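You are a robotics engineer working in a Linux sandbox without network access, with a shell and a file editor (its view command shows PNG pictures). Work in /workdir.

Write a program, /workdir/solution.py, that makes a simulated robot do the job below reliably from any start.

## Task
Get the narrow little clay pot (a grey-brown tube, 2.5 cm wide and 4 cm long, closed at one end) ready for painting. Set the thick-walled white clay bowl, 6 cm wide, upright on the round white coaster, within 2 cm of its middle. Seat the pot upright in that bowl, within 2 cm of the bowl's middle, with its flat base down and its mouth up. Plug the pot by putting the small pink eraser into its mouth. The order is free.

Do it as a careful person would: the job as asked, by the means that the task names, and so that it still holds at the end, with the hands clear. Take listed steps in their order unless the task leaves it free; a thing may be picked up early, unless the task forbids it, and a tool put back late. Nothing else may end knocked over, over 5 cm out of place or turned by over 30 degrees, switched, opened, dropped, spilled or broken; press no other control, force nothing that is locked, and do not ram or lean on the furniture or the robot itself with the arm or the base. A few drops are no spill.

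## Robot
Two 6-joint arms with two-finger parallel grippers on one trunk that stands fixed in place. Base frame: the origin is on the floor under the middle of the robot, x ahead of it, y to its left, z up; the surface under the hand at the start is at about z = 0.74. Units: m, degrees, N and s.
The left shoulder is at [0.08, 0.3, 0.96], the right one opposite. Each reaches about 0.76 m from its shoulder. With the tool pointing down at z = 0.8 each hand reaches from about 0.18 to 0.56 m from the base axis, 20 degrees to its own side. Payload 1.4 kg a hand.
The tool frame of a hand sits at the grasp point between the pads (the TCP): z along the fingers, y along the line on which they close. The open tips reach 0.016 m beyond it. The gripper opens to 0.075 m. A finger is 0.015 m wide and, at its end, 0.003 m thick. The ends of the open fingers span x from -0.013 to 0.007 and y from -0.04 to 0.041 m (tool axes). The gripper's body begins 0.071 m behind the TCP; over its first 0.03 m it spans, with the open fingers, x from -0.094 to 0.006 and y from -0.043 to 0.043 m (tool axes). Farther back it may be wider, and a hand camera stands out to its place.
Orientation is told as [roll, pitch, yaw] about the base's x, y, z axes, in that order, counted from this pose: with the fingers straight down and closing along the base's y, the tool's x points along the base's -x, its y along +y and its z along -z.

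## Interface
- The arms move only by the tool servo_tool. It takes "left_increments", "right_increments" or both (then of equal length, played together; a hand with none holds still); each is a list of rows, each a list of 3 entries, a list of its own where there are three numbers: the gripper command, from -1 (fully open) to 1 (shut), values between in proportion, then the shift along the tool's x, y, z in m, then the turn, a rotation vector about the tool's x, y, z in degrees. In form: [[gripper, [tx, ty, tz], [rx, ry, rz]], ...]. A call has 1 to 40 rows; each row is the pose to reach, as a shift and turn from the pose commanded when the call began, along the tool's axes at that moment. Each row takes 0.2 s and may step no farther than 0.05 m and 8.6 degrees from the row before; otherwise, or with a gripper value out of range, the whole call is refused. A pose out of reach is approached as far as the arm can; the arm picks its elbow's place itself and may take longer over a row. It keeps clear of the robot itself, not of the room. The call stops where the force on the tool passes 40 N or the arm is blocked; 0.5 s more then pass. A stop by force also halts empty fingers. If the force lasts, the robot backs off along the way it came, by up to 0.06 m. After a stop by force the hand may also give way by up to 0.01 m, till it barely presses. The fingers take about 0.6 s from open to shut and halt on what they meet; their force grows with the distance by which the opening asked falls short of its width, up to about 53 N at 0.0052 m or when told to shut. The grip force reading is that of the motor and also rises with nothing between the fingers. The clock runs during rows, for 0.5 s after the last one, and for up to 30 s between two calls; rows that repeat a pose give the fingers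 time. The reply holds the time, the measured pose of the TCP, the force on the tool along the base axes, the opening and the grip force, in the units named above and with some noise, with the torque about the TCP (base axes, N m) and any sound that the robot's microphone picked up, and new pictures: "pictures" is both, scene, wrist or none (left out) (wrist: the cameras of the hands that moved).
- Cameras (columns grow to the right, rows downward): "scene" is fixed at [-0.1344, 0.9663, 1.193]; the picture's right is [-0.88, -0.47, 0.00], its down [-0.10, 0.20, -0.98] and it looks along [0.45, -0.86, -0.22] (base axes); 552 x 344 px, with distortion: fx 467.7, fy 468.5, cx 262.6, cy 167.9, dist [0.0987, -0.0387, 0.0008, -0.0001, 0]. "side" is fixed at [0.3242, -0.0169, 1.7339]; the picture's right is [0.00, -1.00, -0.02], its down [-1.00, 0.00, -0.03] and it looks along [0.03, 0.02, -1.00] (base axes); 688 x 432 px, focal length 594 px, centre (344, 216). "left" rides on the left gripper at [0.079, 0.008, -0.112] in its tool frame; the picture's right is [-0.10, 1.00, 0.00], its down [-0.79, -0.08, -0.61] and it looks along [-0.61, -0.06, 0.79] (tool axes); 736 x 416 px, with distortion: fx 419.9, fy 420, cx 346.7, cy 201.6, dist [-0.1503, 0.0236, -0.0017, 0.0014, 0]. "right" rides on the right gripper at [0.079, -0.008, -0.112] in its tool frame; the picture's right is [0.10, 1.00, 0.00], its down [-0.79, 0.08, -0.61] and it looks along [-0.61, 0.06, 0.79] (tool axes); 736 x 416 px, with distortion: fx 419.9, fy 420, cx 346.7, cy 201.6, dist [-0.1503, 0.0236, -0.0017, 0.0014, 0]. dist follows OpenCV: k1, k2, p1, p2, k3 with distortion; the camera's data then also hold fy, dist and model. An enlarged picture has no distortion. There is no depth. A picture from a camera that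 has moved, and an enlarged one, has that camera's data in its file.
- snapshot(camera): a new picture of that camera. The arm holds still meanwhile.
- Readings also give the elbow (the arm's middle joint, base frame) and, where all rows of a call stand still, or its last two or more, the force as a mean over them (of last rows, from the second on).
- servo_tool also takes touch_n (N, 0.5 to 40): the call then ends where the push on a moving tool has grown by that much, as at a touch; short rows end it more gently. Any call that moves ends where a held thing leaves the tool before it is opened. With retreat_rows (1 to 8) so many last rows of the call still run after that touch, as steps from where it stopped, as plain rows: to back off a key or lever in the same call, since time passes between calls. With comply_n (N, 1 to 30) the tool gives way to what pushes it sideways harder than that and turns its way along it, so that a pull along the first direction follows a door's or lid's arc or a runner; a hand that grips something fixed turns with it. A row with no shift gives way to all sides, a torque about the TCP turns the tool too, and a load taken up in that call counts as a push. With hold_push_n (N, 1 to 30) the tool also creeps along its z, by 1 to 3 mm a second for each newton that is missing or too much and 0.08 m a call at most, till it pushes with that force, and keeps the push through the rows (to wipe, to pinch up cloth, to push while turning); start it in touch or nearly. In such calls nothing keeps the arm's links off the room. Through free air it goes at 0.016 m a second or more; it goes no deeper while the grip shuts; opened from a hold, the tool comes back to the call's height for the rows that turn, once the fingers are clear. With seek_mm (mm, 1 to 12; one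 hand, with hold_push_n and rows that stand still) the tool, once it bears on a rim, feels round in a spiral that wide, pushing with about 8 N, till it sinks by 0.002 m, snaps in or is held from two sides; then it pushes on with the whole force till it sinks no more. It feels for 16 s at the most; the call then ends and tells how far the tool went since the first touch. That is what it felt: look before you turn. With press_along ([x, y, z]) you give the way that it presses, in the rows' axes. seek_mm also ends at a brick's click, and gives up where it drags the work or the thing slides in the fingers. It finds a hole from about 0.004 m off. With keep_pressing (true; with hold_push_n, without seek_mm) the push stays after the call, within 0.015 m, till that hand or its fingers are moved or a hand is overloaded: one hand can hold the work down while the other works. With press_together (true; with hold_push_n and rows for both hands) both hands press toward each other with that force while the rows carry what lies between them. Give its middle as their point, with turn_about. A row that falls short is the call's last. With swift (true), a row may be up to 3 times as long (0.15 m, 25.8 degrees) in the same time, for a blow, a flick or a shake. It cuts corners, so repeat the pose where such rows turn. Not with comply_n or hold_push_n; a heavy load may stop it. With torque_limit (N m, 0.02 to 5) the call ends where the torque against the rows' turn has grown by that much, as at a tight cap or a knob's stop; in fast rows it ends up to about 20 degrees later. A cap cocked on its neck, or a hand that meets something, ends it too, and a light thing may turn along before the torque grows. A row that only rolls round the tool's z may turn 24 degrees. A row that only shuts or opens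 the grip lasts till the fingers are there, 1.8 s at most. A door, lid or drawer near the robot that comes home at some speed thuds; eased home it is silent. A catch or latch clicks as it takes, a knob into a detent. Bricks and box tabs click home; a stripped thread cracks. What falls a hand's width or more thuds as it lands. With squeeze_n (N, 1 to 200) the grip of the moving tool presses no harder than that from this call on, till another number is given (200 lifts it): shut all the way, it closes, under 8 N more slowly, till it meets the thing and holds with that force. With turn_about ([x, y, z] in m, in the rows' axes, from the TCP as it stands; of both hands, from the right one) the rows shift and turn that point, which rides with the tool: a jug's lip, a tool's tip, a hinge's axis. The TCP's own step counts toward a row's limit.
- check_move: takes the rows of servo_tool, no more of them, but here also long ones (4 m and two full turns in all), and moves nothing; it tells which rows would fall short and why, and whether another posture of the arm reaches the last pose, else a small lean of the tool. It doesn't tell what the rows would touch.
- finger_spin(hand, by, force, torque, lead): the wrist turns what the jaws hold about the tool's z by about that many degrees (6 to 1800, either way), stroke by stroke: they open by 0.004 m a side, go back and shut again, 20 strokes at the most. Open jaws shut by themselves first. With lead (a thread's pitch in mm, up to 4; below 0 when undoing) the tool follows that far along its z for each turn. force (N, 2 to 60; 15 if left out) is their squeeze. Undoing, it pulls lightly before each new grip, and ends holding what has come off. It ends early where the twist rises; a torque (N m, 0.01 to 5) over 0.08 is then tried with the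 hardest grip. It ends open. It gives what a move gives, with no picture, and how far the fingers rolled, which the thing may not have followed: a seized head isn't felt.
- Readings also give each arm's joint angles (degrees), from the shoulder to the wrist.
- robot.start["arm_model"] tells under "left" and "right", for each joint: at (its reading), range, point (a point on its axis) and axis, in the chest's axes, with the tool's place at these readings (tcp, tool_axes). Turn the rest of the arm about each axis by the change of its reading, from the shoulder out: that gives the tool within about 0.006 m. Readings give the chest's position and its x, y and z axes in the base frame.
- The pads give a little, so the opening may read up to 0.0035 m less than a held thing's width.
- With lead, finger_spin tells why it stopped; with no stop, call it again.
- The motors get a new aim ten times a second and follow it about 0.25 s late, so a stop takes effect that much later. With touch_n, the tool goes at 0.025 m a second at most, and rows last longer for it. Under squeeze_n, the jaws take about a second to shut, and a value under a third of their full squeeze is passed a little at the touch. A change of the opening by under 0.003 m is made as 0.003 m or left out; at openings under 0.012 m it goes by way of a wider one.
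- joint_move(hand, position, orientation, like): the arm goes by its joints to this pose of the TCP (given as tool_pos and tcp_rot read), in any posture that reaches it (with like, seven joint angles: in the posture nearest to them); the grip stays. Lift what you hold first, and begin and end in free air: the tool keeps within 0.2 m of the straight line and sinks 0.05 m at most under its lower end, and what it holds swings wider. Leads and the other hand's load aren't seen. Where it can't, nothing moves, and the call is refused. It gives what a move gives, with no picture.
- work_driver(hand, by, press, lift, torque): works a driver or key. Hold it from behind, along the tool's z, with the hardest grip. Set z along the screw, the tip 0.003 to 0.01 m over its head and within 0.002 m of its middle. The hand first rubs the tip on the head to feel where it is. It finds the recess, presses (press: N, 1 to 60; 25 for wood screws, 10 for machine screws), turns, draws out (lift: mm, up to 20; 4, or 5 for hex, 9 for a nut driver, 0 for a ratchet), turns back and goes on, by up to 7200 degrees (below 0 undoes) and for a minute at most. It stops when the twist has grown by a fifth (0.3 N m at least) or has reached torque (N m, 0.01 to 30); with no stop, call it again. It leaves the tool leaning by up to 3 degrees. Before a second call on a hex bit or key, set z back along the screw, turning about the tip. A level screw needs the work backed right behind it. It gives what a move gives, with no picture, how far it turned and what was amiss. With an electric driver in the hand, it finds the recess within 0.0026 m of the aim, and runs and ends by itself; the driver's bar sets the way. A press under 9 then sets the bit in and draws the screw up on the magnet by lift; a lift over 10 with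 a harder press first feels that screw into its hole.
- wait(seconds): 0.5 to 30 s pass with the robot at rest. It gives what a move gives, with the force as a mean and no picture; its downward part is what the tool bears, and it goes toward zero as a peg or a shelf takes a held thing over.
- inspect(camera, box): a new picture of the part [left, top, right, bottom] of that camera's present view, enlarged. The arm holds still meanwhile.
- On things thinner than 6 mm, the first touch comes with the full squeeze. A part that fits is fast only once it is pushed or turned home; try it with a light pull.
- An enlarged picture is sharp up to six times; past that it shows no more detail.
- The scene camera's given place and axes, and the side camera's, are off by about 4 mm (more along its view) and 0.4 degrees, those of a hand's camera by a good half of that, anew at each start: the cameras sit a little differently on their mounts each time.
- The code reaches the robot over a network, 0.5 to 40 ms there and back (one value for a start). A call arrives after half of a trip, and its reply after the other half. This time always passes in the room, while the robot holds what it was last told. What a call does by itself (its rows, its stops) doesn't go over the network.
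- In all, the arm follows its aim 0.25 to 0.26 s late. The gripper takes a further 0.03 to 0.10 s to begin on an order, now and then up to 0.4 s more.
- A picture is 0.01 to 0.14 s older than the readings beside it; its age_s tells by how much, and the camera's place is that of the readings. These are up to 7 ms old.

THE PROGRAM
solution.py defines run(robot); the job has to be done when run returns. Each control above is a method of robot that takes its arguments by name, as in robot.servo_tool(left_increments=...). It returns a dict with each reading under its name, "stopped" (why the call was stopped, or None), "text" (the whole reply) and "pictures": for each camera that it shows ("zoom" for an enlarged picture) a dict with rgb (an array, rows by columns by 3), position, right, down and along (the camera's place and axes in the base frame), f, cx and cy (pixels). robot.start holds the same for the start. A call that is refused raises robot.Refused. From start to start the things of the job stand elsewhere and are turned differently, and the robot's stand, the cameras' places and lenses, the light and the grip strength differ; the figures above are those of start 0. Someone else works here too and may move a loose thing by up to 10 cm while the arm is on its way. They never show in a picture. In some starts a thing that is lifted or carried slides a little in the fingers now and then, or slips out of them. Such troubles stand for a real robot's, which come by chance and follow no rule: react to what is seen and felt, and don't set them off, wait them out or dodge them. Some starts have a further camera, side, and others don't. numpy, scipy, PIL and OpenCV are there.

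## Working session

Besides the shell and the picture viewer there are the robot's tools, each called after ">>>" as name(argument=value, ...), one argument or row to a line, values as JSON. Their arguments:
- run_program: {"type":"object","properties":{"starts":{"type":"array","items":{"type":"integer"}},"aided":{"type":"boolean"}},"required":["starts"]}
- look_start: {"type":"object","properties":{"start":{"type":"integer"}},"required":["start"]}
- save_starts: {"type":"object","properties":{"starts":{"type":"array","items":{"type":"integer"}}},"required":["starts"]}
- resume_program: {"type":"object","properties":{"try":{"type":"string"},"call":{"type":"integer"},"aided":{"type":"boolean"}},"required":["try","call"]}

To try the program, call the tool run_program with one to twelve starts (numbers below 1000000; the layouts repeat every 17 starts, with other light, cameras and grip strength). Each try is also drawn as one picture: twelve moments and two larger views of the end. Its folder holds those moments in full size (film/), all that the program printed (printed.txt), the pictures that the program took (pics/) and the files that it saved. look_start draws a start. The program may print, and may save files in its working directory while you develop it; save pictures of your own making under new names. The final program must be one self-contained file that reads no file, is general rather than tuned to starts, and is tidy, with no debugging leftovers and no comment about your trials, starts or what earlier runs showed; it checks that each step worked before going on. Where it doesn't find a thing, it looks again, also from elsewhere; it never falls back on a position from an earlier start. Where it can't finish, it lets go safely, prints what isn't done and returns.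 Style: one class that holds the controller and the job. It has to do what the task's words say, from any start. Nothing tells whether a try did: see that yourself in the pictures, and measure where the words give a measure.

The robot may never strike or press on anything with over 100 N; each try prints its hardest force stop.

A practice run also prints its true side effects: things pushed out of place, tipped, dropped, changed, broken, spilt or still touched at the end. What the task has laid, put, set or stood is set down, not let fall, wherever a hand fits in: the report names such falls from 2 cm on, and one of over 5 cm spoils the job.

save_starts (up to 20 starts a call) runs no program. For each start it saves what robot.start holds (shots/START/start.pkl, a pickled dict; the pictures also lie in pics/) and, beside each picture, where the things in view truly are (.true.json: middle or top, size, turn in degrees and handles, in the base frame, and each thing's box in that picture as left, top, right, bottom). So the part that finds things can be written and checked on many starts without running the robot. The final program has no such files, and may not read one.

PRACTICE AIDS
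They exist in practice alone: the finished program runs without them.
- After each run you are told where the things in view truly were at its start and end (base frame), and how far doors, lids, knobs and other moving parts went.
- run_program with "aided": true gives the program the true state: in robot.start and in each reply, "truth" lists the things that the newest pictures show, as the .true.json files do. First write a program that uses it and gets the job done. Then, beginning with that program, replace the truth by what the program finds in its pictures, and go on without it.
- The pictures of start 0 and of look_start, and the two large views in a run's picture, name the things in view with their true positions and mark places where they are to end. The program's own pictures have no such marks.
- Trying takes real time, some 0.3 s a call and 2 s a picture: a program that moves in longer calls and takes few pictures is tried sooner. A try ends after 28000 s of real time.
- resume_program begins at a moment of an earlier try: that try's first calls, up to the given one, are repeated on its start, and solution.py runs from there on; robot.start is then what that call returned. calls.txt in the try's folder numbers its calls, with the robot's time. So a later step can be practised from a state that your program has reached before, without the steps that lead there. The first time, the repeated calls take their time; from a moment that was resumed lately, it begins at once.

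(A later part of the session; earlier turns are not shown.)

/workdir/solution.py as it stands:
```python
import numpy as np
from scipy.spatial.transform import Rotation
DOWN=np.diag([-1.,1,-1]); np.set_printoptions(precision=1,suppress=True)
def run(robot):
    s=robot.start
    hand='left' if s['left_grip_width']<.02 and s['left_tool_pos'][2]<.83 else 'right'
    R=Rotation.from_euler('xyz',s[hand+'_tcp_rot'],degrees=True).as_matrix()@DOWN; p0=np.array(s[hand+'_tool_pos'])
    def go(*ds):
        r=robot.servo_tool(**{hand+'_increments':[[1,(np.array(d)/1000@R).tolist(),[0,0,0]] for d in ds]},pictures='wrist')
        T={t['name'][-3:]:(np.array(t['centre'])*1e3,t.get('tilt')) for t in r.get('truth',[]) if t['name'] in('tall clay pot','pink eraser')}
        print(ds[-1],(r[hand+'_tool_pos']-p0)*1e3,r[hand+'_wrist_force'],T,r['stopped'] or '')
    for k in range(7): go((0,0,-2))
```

```bash
cd /workdir; cat src/f_move.py
```

```text
    # ------------------------------------------------------------ moving

    def note(self, reply):
        if "left_tool_pos" in reply:
            self.reading = reply
        return reply

    def way(self, hand, start, end):
        """Joint angles along a straight line between poses as read, turning as the joints would."""
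        arm, share = self.arms[hand], np.linspace(0, 1, 25)[:, None]
        first, last = inverse(arm, *start)[0], inverse(arm, *end)[0]
        R = forward(arm, first + share * (last - first))[1]
        return np.clip(inverse(arm, start[0] + share * (end[0] - start[0]), R)[0], *arm.limits.T)

    def drive(self, paths, step, rests=1):
        """Take the arms along joint paths, at so many metres a row.

        A joint sticks until its aim leads it by its play. The aims lead by that much, and what
        is left over at the end corrects the play and the bias that are assumed next time."""
        aims, senses, lengths = {}, {}, []
        for hand, q in paths.items():
            arm = self.arms[hand]
            senses[hand] = np.clip(np.gradient(q, axis=0) * len(q) / STILL, -1, 1)
            led = np.clip(q + arm.bias + senses[hand] * arm.play, *arm.limits.T)
            aims[hand] = np.vstack([arm.aim, led])
            p, R = forward(arm, aims[hand])[:2]
            lengths += [np.linalg.norm(np.diff(p, axis=0), axis=1) / step,
                        np.linalg.norm(np.diff(R, axis=0), axis=(1, 2)) / np.radians(8)]
        along = np.r_[0, np.cumsum(np.max(lengths, axis=0) + 1e-6)]
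        marks = np.linspace(0, along[-1], int(along[-1]) + 2)[1:]
        for part in np.array_split(marks, len(marks) // 34 + 1):
            rows = {hand + "_increments": self.rows(hand, interp1d(along, aims[hand], axis=0)(
                np.r_[part, [part[-1]] * rests])) for hand in paths}
            stopped = self.note(self.robot.servo_tool(**rows, pictures="none"))["stopped"]
            if stopped:
                for hand in paths:
                    self.arms[hand].aim = self.joints(hand) + self.arms[hand].bias
            self.check_hold()
            require(not stopped, f"a move was {stopped}")
        for hand in paths:
            arm, sense = self.arms[hand], np.trunc(senses[hand][-1])
            surprise = arm.aim - self.joints(hand) - arm.bias - sense * arm.play
            far = np.abs(paths[hand][-1] - paths[hand][0]).max() > np.radians(10)
            arm.bias += (0.6 if far else 0.2) * np.abs(sense) * surprise
            arm.play = np.clip(arm.play + 0.12 * sense * surprise, 0.5 * PLAY, 1.6 * PLAY)

    def rows(self, hand, aims):
        """Rows of servo_tool for a series of joint aims, the last of which is kept in mind."""
        arm = self.arms[hand]
        (here, axes), (p, R) = forward(arm, arm.aim)[:2], forward(arm, aims)[:2]
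        arm.aim = aims[-1]
        return [[self.grips[hand], shift.tolist(), turning.tolist()] for shift, turning
                in zip((p - here) @ axes, np.degrees(rotation_vector(axes.T @ R)))]

    def glide(self, goals, step=0.03, rests=1):
        """Move the hands straight to true poses."""
        self.drive({hand: self.way(hand, read_tool(self.reading, hand), self.as_read(hand, *goal))
                    for hand, goal in goals.items()}, step, rests)

    def nudge(self, hand, p, R, step=0.01):
        """A short move to a true pose, by only those joints that help more than they jitter."""
        q, (here, axes) = self.joints(hand), self.tool(hand)
        wanted = CARE * np.r_[p - here, rotation_vector(R @ axes.T)]
        effects = CARE[:, None] * jacobian(self.arms[hand], q) * JOINT_CHOICES[:, None]
        moves = np.linalg.pinv(effects) @ wanted
        costs = ((apply(effects, moves) - wanted) ** 2).sum(1) + 0.7 * ((effects * JITTER) ** 2).sum((1, 2))
        self.drive({hand: np.linspace(q, q + moves[costs.argmin()], 2)}, step, rests=0)

    def settle(self, hand, p, R, tolerance=0.001, step=0.01):
        """Move to a true pose nearby, and correct until the readings are within a tolerance of it."""
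        if np.linalg.norm(p - self.tool(hand)[0]) > 0.012:
            self.glide({hand: (p, R)}, step, rests=0)
        for _ in range(8):
            here, axes = self.tool(hand)
            if np.linalg.norm(CARE * np.r_[p - here, rotation_vector(R @ axes.T)]) < tolerance:
                break
            self.nudge(hand, p, R, step)

    def relax(self, hand):
        """Put the aims in the middle of the joints' play, where the arm holds still."""
        self.drive({hand: np.array([self.joints(hand)] * 2)}, 0.02, rests=0)

    def check_hold(self):
        if self.held is not None and self.opening(self.held.hand) < self.held.width - 0.006:
            name, self.held = self.held.name, None
            raise RuntimeError(f"the {name} slipped from the fingers")

    def set_fingers(self, hand, opening, **options):
        self.relax(hand)
        self.grips[hand] = float(np.clip(1 - 2 * opening / FULL_OPENING, -1, 1))
        rows = [[self.grips[hand], [0, 0, 0], [0, 0, 0]]] * 3
        self.note(self.robot.servo_tool(**{hand + "_increments": rows}, pictures="none", **options))

    def sink(self, hand, p, R, way_up, depth):
        """Go down a line, to at most a depth past a true pose, until something bears the hand.

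        Returns how far it stays short of that pose."""
        arm, heights = self.arms[hand], []
        friction = arm.bias.copy(), arm.play
        for _ in range(25):
            heights.append((self.tool(hand)[0] - p) @ way_up)
            if heights[-1] < 0.0007 - depth or len(heights) > 3 and heights[-4] - heights[-1] < 0.0012:
                break
            self.nudge(hand, p + max(heights[-1] - 0.003, -depth - 0.0005) * way_up, R, 0.006)
            arm.bias, arm.play = friction[0].copy(), friction[1]
        return heights[-1]

    def raise_hand(self, hand, rise, step=0.01):
        p, R = self.tool(hand)
        self.glide({hand: (p + rise * UP, R)}, step)

    def obstacles(self, hand, *without):
        """The relief, with the other hand and its forearm as a tall block."""
        other = self.other(hand)
        p, R = self.tool(other)
        joints = forward(self.arms[other], self.joints(other))[2]
        points = np.vstack([p + hand_points(self.opening(other))[0] @ R.T,
                            np.linspace(joints[2], joints[3], 20)])
        block = np.zeros(self.clutter.shape)
        np.maximum.at(block, cell_index(points), points[:, 2] - TABLE + 0.1)
        return np.maximum(self.relief(*without), widen(block, 0.016))

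    def travel(self, hand, p, R):
        """Bring a hand to a true pose: up, across and down, as low as clears all on the way."""
        clear = clearance(self.obstacles(hand))
        points, margins = hand_points(self.opening(hand))
        if self.holds(hand):
            load = hull_points(self.held.name, self.held.grip)
            points, margins = np.vstack([points, load]), np.r_[margins, np.zeros(len(load))]
        start, axes = self.tool(hand)
        best = None
        for height in np.arange(min(start[2], p[2]), max(start[2], p[2], 0.99) + 0.01, 0.01):
            first, last = (np.r_[place[:2], max(place[2], height)] for place in (start, p))
            q = self.way(hand, self.as_read(hand, first, axes), self.as_read(hand, last, R))
            places, turns = self.as_true(hand, *forward(self.arms[hand], q)[:2])
            gap = (clear(places[:, None] + points @ np.swapaxes(turns, 1, 2)) - margins).min()
            if best is None or gap > best[0] + 0.002:
                best = gap, first, last
            if gap > 0.0155:
                break
        _, first, last = best
        for leg in [(first, axes)] * int(first[2] > start[2]) + [(last, R)] + [(p, R)] * int(last[2] > p[2]):
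            self.glide({hand: leg}, 0.02 if self.holds(hand) else 0.03)

    def park(self, hand):
        goal = np.array([0.33, 0.34 if hand == "left" else -0.34, 0.98])
        if np.linalg.norm(self.tool(hand)[0] - goal) > 0.03:
            self.travel(hand, goal, DOWN)

    # ------------------------------------------------------------ planning

    def room(self, hand, p, R):
        """Degrees to the nearest joint limit at true poses."""
        room = inverse(self.arms[hand], p, R)[1]
        near = room > -8
        room[near] = inverse(self.arms[hand], *self.as_read(hand, p[near], R[near]))[1]
        return room

    def rate(self, hand, name, p, R, clear):
        """How well the hand can take or leave a thing at these poses: 1 with ease, under 0 not."""
        score = np.full(p.shape[:-1], -1.0)
        good = (R[..., 2, 2] < -0.3) & (np.abs(R[..., 2, 1]) < 0.3)
        score[good] = np.minimum(self.room(hand, p[good], R[good]),
                                 self.room(hand, p[good] + HOVER * UP, R[good]) + 2) / 10
        good = score > 0.2
        score[~good] = -1
        points, margins = hand_points(gaping(name))
        tips = hand_points(2 * radius_of(name) + 0.004)[0]
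        tips = tips[tips[:, 2] > 0.005]
        points, margins = np.vstack([points, tips]), np.r_[margins, np.zeros(len(tips))]
        gaps = (clear(p[good][:, None] + points @ np.swapaxes(R[good], 1, 2)) - margins).min(1)
        reach, R = score[good], R[good]
        forward_way = unit((p[good] - self.arms[hand].points[0]) * [1, 1, 0])
        awkward = np.linalg.norm(R[:, :, 1] - np.cross(UP, forward_way), axis=1)
        score[good] = (np.minimum(reach, gaps / 0.008).clip(-1, 1) + 0.04 * reach.clip(0, 2) + 4 * gaps
                       - 0.05 * awkward - 0.4 * np.abs(R[:, 2, 1]) - 0.3 * (1 + R[:, 2, 2])
                       - 0.3 * R[:, 2, 0].clip(0))
        return score

    def clearance_for(self, name, coming=0):
        """Clearance from all but a thing. The fingers may come close to the rim that it goes into."""
        relief = self.relief(name)
        if name == "eraser":
            relief = np.maximum(self.relief(name, "pot"), heights_of("pot", self.things["pot"]) - 0.006)
        if name == "bowl":
            relief = self.relief(name, "coaster")
        return clearance(np.maximum(relief, coming))

    def stops(self, name, start):
        """Poses on the table in which a thing may be left for a while, each with a cost."""
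        axes = [UP] + [turn(UP, a)[:, 0] for a in np.radians(np.arange(0, 360, 30))
                       if name in LONG and not is_upright(start)]
        others = [pose.p for other, pose in self.things.items() if other != name] + self.shunned
        return [(resting(name, spot, axis), 0.1 + 0.05 * cost + 0.2 * apart(spot, start.p[:2])
                 + 0.2 * apart(spot, self.things["coaster"].p[:2]))
                for spot, cost in self.spots if min(apart(spot, place[:2]) for place in others) > 0.085
                for axis in axes]

    def plan(self, name, goal, direct=True, coming=0):
        """The first carry of the best way to bring a thing to its goal, by way of the table if need be.

        The relief that is coming will be in the way by the time of the last carry."""
        grips, start = nominal_grips(name), self.things[name]
        now, later = self.clearance_for(name), self.clearance_for(name, coming)

        def ratings(pose, clear):
            return np.array([self.rate(hand, name, *tool_poses(grips, pose), clear).max(-1) for hand in HANDS])

        taking, ending = ratings(start, now), ratings(goal, later)
        ending[:, 1:] = -1
        value = np.minimum(ratings(start, later), ending) - 9 * (not direct or not is_upright(start, 45))
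        options = [(value.max(), value, goal)]
        stops = self.stops(name, start)
        if value.max() < 0.7 and stops:
            stops, costs = zip(*stops)
            upright = np.array([is_upright(stop) for stop in stops])[:, None, None, None]
            again = np.array([ratings(stop, later) for stop in stops])
            askew = [np.roll(again, steps, -1) - 0.12 * abs(steps) for steps in range(-2, 3)]
            leaving = np.where(upright & (name in LONG), np.max(askew, axis=0), again)
            onward = np.where(upright, np.minimum(again, ending), -9)
            for carries in range(1, 4):
                arriving = np.minimum(leaving, onward.max((1, 2, 3), keepdims=True))
                arriving -= np.reshape(costs, upright.shape)
                options += [(value.max() - 0.15 * carries, value, stop)
                            for value, stop in zip(np.minimum(taking, arriving), stops)]
                onward = np.minimum(again, arriving.max(0))
        _, value, place = max(options, key=lambda option: option[0])
        require(value.max() > -0.35, f"no way was found to take the {name}")
        hand, *which = np.unravel_index((value + 0.02 * taking).argmax(), value.shape)
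        grip = make_pose(grips.p[tuple(which)], grips.axis[tuple(which)])
        p, R = tool_poses(grip, start)
        return Record(name=name, hand=HANDS[hand], grip=grip, value=value.max(),
                      R=R[self.rate(HANDS[hand], name, p, R, now).argmax()],
                      stop=None if place is goal else place)

    def outlook(self, hand, target, beside=None):
        """A pose from which a hand's camera sees a place well, and across another line of sight."""
        shoulder = self.arms[hand].points[0]
        bearing = np.degrees(np.arctan2(*(target - shoulder)[1::-1]))
        yaw, pitch, distance = (a.ravel() for a in np.meshgrid(
            np.arange(-70, 71, 10), np.arange(-10, 46, 5), np.arange(0.19, 0.45, 0.025)))
        R = tool_axes(bearing + yaw, pitch)
        eyes = target - distance[:, None] * (R @ SIGHT)
        p = eyes - R @ CAMERA
        good = self.room(hand, p, R) > 4
        p, R, eyes, distance = p[good], R[good], eyes[good], distance[good]
        points, margins = hand_points(self.opening(hand))
        gaps = (clearance(self.obstacles(hand))(p[:, None] + points @ np.swapaxes(R, 1, 2)) - margins).min(1)
        marks = target + box_corners((-0.008, -0.008, -0.004), (0.008, 0.008, 0.004))
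        parts = [faces(corners) for corners in self.hand_corners(self.other(hand))]
        seen = (over_relief(eyes[:, None], marks, self.clutter)
                & ~blocked(parts, eyes[:, None], marks, 0.0)).mean(1)
        sight = unit(target - eyes)
        score = 2 * seen - 1.5 * distance - 9 * (gaps < 0.017)
        if beside is None:
            score -= sight[:, 2]
        else:
            across = np.abs(np.cross(unit(sight * [1, 1, 0]), unit(beside * [1, 1, 0]))[:, 2])
            score += np.minimum(across, 0.85) - 2 * np.abs(sight[:, 2] + 0.5)
        if not len(score) or score.max() < -4:
            return None
        return p[score.argmax()], R[score.argmax()]
```

```bash
cd /workdir; cat src/g_job.py; cat dev/build.sh; ls dev
```

```text
    # ------------------------------------------------------------ carrying

    def pick(self, plan):
        """Take a thing as planned, and lift it."""
        name, hand = plan.name, plan.hand

        def grasp_pose():
            pose = self.things[name]
            axes = turn_onto(plan.R @ plan.grip.axis, pose.axis) @ plan.R
            return pose.p - axes @ plan.grip.p, axes

        self.park(self.other(hand))
        self.set_fingers(hand, gaping(name))
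        p, R = grasp_pose()
        self.travel(hand, p + HOVER * UP, R)
        for rise in (HOVER, 0.018, 0):
            for _ in range(3):
                self.settle(hand, p + rise * UP, R, 0.0012 + 0.1 * rise)
                view, = self.look([hand], middle(name, self.things[name]))
                spread = loose(0.002, 0.0005 if view.located else 0.0015, 0.7, 4)
                require(self.refit(name, [view], spread), f"the {name} was not where it had been")
                p, R = grasp_pose()
                miss = np.abs(p + rise * UP - self.tool(hand)[0]).max()
                if miss < 0.002 + 0.1 * rise:
                    break
            require(miss < 0.005 + 0.1 * rise, f"the fingers did not get to the {name}")
        self.set_fingers(hand, 0, squeeze_n=SQUEEZE)
        require(abs(self.opening(hand) - 2 * radius_of(name) + 0.002) < 0.006, f"the {name} was missed")
        self.last_seen[name] = self.things.pop(name)
        grip = in_tool(self.last_seen[name], *self.tool(hand))
        centre, axis = middle(name, grip) * [1, 0, 1], unit(grip.axis * [1, 0, 1])
        self.held = Record(name=name, hand=hand, width=self.opening(hand), plan=plan, tries=0,
                           grip=make_pose(centre - axis * height_of(name) / 2, axis))
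        self.raise_hand(hand, 0.02)

    def measure_held(self, own, observer=None):
        """The true pose of the held thing, which may have slid in the fingers; None if unseen."""
        name, hand = self.held.name, self.held.hand
        p, R = self.tool(hand)
        views = [own] + [observer] * (observer is not None and own.located)
        sliding = block_diag(R, R) @ np.diag([0.002, 0.0007, 0.002, 0.02, 0.09 if name in LONG else 0.03, 0.02])
        relief, expected = self.relief(), self.held_pose()
        fit = fit_thing(name, expected, views, sliding, relief)
        if fit.share < FOUND[name] + 0.15:
            pads = p + R @ [PAD_MIDDLE, 0, 0.009]
            for swing in turn(R[:, 1], np.radians([0, -18, 18])):
                for drop in (0.0, 0.005):
                    guess = make_pose(pads + swing @ (expected.p - pads) - drop * UP, swing @ expected.axis)
                    other = fit_thing(name, guess, views, sliding, relief)
                    fit = other if other.share > fit.share + 0.05 else fit
        if fit.share < FOUND[name]:
            return None
        self.held.grip = in_tool(fit.pose, p, R)
        if observer is not None and not own.located:
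            seen = fit_thing(name, fit.pose, [observer], loose(0.003, 0.003, 1.5), relief)
            if seen.share > FOUND[name] and seen.count > 15:
                return seen.pose
        return fit.pose

    def free_length(self):
        """How much of the held thing, from its base, is clear of the fingers."""
        corners = np.vstack(hand_parts(self.opening(self.held.hand))[:6])
        return ((corners[corners[:, 2] > 0] - self.held.grip.p) @ self.held.grip.axis).min()

    def leaving(self, place, support, clear):
        """The best pose of the tool for having the held thing at a place, with its score."""
        name, hand, grip = self.held.name, self.held.hand, self.held.grip
        may_tilt = support is None and name in LONG and is_upright(place)
        tilts = np.radians([0, -5, 5, -10, 10, -14, 14] if may_tilt else [0])
        grips = Record(p=grip.p + 0 * tilts[:, None], axis=turn([0, 1, 0], tilts) @ grip.axis)
        p, R = tool_poses(grips, place)
        score = self.rate(hand, name, p, R, clear) - 1.4 * np.abs(tilts)[:, None]
        score += 0.01 * np.einsum("...ij,ij->...", R, self.tool(hand)[1])
        best = np.unravel_index(score.argmax(), score.shape)
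        return Record(place=place, support=support, p=p[best], R=R[best], score=score[best])

    def is_ready_for(self, name):
        """Whether the held thing can go onto its support now."""
        if name == "eraser":
            return is_standing(self.things["pot"]) and self.free_length() > LEAST_ENTRY + 0.0015
        return name == "bowl" or self.is_seated("bowl", "coaster")

    def destination(self):
        """Where the held thing goes: as planned if that still works, else to the handiest free place."""
        name, plan = self.held.name, self.held.plan
        clear = self.clearance_for(name)
        way = None
        if plan.stop is None and self.held.tries < 3 and self.is_ready_for(name):
            way = self.leaving(self.seat(SUPPORTS[name]), SUPPORTS[name], clear)
        elif plan.stop is not None and self.held.tries == 0:
            way = self.leaving(plan.stop, None, clear)
        if way is not None and way.score > min(plan.value, 0.4) - 0.3:
            return way
        ways = [(self.leaving(stop, None, clear), cost + 0.3 * (not is_upright(stop)))
                for stop, cost in self.stops(name, self.held_pose())]
        require(ways, f"no free place was found for the {name}")
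        way, _ = max(ways, key=lambda option: option[0].score - option[1])
        require(way.score > -0.35, f"no place in reach was found for the {name}")
        return way

    def line_up(self, place, support, target):
        """Bring the held thing, as both cameras see it, just over its place.

        Returns the pose of the tool, and of the thing, for when it is down."""
        name, hand = self.held.name, self.held.hand
        near, gap = ENTRY[support] + 0.004, ENTRY[support] + 0.022
        for _ in range(9):
            own, observer = self.look([hand, self.other(hand)], target)
            pose = self.measure_held(own, observer)
            require(pose is not None or support is None, f"the {name} could not be made out in the fingers")
            pose = pose or self.held_pose()
            if support is None:
                low = pose.p[2] - hull_points(name, pose)[:, 2].min()
                down, way_up = make_pose(np.r_[place.p[:2], TABLE + low], pose.axis), UP
            else:
                require(self.refit(support, [own] * own.located + [observer], loose(0.002, 0.0007, 0.5)),
                        f"the {support} was not where it had been")
                down = self.seat(support)
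                way_up = down.axis
            turning, (p, R) = turn_onto(pose.axis, down.axis), self.tool(hand)
            p, R = down.p + turning @ (p - pose.p), turning @ R
            height = (pose.p - down.p) @ way_up
            aside = apart(pose.p, down.p + height * way_up)
            if aside < AIM[support] and height < near + 0.003:
                return p, R, down
            if aside < 0.006 or support is None:
                gap = near
            self.settle(hand, p + gap * way_up, R, min(0.7 * AIM[support], 0.002), 0.006)
        raise RuntimeError(f"the {name} could not be lined up with its place")

    def put(self):
        """Set the held thing down, on its support or on the table, and see how it rests."""
        name, hand = self.held.name, self.held.hand
        self.measure_held(*self.look([hand], middle(name, self.held_pose())))
        way = self.destination()
        self.held.tries += 1
        self.travel(hand, way.p + (ENTRY[way.support] + 0.022) * UP, way.R)
        target = way.place.p + (ENTRY[way.support] + 0.007) * UP
        outlook = self.outlook(self.other(hand), target, way.R @ SIGHT)
        if outlook is not None:
            self.travel(self.other(hand), *outlook)
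        p, R, down = self.line_up(way.place, way.support, target)
        depth, allowed = 0.004, 0.004
        if way.support == "pot":
            self.pressed = False
            depth, allowed = self.free_length() - ENTRY["pot"] - 0.0015, ENTRY["pot"] - LEAST_ENTRY
        if self.sink(hand, p, R, down.axis if way.support else UP, depth) > allowed:
            self.shunned += [down.p] * (way.support is None)
            raise RuntimeError(f"something was in the way of the {name}")
        self.things[name] = make_pose(down.p, UP if way.support is None and is_upright(down) else down.axis)
        self.let_go()
        self.verify(name, way.support)

    def let_go(self):
        name, hand = self.held.name, self.held.hand
        self.held = None
        self.set_fingers(hand, gaping(name))
        self.raise_hand(hand, HOVER)

    def verify(self, name, support):
        """See that a thing rests where it was left, and what is under it too."""
        name = "pot" if support == "pot" else name
        pose = self.things[name]
        views = self.look(HANDS, middle(name, pose))
        guesses = [pose] + tilted(pose, 11, 6) if support == "bowl" else []
        require(self.refit(name, views, loose(0.002, 0.002, 4, 5), guesses), f"the {name} did not stay in place")
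        for under in {"coaster": ["coaster"], "bowl": ["bowl", "coaster"]}.get(support, []):
            require(self.refit(under, views, loose(0.002, 0.001, 0.5)), f"the {under} did not stay in place")
        if support == "pot" or name == "plugged pot":
            self.check_plug(views)
            require(not self.missing(), "the eraser did not stay in the pot")
        if support == "bowl":
            pot = self.things[self.pot]
            offset = (on_axis(pot, 0.018) - self.things["bowl"].p) * [1, 1, 0]
            self.level_offset = unit(offset) * min(np.linalg.norm(offset), 0.005)
            self.allowed_tilt = min(self.allowed_tilt + 2.5, 13)

    def press_plug(self):
        """Push the eraser deeper into the pot with the tips of the shut fingers."""
        plan = self.plan("eraser", self.things["eraser"])
        pot, hand, R = self.things["pot"], plan.hand, plan.R
        tips = np.array(FINGER_PARTS[0]) * [1, 0, 1] @ R.T
        p = on_axis(pot, FLUSH - 0.004) - tips[(tips @ pot.axis).argmin()]
        self.park(self.other(hand))
        self.travel(hand, p + HOVER * pot.axis, R)
        require(self.refit("pot", self.look([hand], on_axis(pot, 0.03)), loose(0.002, 0.0005, 0.5)),
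                "the pot was not where it had been")
        p += self.things["pot"].p - pot.p
        self.set_fingers(hand, 0)
        self.settle(hand, p + 0.016 * pot.axis, R)
        self.sink(hand, p, R, pot.axis, 0)
        self.pressed = True
        self.raise_hand(hand, HOVER)
        self.set_fingers(hand, FULL_OPENING)
        self.verify("eraser", "pot")

    # ------------------------------------------------------------ the job

    def seat(self, support):
        """The pose in which the next thing belongs on a support."""
        pose = self.things[support]
        if support == "pot":
            return make_pose(on_axis(pose, height_of("pot") - ENTRY["pot"]), pose.axis)
        return make_pose(on_axis(pose, floor_of(support)) + self.level_offset * (support == "bowl"))

    def is_seated(self, name, support):
        if name not in self.things or support not in self.things:
            return False
        pose, seat = self.things[name], self.seat(support)
        if name == "eraser":
            return apart(pose.p, seat.p) < 0.003 and pose.p[2] < seat.p[2] + 0.006 and is_upright(pose, 15)
        return (apart(pose.p, self.things[support].p) < 0.012 and abs(pose.p[2] - seat.p[2]) < 0.005
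                and is_upright(pose, max(self.allowed_tilt, 6.5)))

    def undone(self):
        steps = {"the pot is not plugged with the eraser": self.pot == "plugged pot",
                 "the bowl is not on the coaster": self.is_seated("bowl", "coaster"),
                 "the pot is not upright in the bowl": self.is_seated(self.pot, "bowl")}
        return [step for step, done in steps.items() if not done]

    def next_carry(self):
        """The pot is stood on the table and plugged there, where it is steady; then comes the stack."""
        pot, bowl = self.things[self.pot], self.seat("coaster")
        bowl_set = self.is_seated("bowl", "coaster")
        if self.pot == "plugged pot" and bowl_set:
            return self.plan(self.pot, self.seat("bowl"))
        standing = is_standing(pot)
        bowl = self.things["bowl"] if bowl_set else bowl
        if self.pot == "pot" or not standing:
            plan = self.plan(self.pot, make_pose(on_axis(bowl, floor_of("bowl"))), standing, heights_of("bowl", bowl))
            if plan.stop is not None:
                return plan
        name = "eraser" if self.pot == "pot" else "bowl"
        return self.plan(name, self.seat(SUPPORTS[name]))

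    def withdraw(self):
        """After a trouble, open the hands that hold nothing and lift both clear."""
        for hand in HANDS:
            if self.tool(hand)[0][2] < TABLE + 0.12:
                if not self.holds(hand) and self.grips[hand] == 1:
                    self.set_fingers(hand, min(self.opening(hand) + 0.015, FULL_OPENING))
                self.raise_hand(hand, 0.03 if self.holds(hand) else HOVER)

    def set_down(self):
        """Lower what is held onto the table, where it is or else where it was taken, and let go."""
        name, hand = self.held.name, self.held.hand
        places = [self.held_pose().p] + [spot for spot, _ in self.spots]
        occupied = widen(self.relief(), radius_of(name) + 0.025) > 0.008
        place = min(places, key=lambda place: look_up(occupied, place) + apart(place[:2], places[0][:2]))
        p, R = self.tool(hand)
        p = p + np.r_[place[:2] - places[0][:2], TABLE - hull_points(name, self.held_pose())[:, 2].min()]
        self.travel(hand, p + 0.025 * UP, R)
        self.sink(hand, p, R, UP, 0.004)
        self.let_go()

    def work(self):
        """Find the things and do what is left of the job."""
        self.withdraw()
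        self.survey()
        for _ in range(MOST_CARRIES):
            if self.held is not None:
                self.put()
            elif not self.undone():
                return
            elif self.is_seated("eraser", "pot") and not self.pressed:
                self.press_plug()
            else:
                self.pick(self.next_carry())

    def attempt(self, step, *arguments):
        try:
            step(*arguments)
        except (RuntimeError, self.robot.Refused) as trouble:
            print("Trouble:", trouble)
            return False
        return True

    def run(self):
        for _ in range(MOST_TROUBLES):
            if self.attempt(self.work):
                break
        if self.held is not None and not self.attempt(self.set_down) and self.held is not None:
            self.attempt(self.let_go)
        for hand in HANDS:
            self.attempt(self.park, hand)
        print("Not done: " + "; ".join(self.undone()) if self.undone() else "Done.")


def run(robot):
    PotJob(robot).run()
cd /workdir; cat src/[a-z]_*.py > solution.py; [ "$1" = final ] || cat dev/footer.py >> solution.py; python -m py_compile solution.py && wc -l solution.py
all.py
build.sh
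calf.py
calib.py
cams.py
collect.py
ed.py
exp1.py
exp2.py
exp3.py
exp4.py
exp5.py
exp6.py
find.py
fing.py
fing2.py
fit.py
footer.py
hm.py
joints.py
kin.py
lag.py
lag2.py
lag3.py
lag4.py
lag5.py
lag6.py
lag7.py
lag8.py
lag9.py
lagdata.py
lg.sh
lib.py
list.py
loc.py
plot.py
poses.pkl
prep.py
resurvey.py
sheet.py
sum.py
t.py
tile.py
tplan.py
tplug.py
z.py
```

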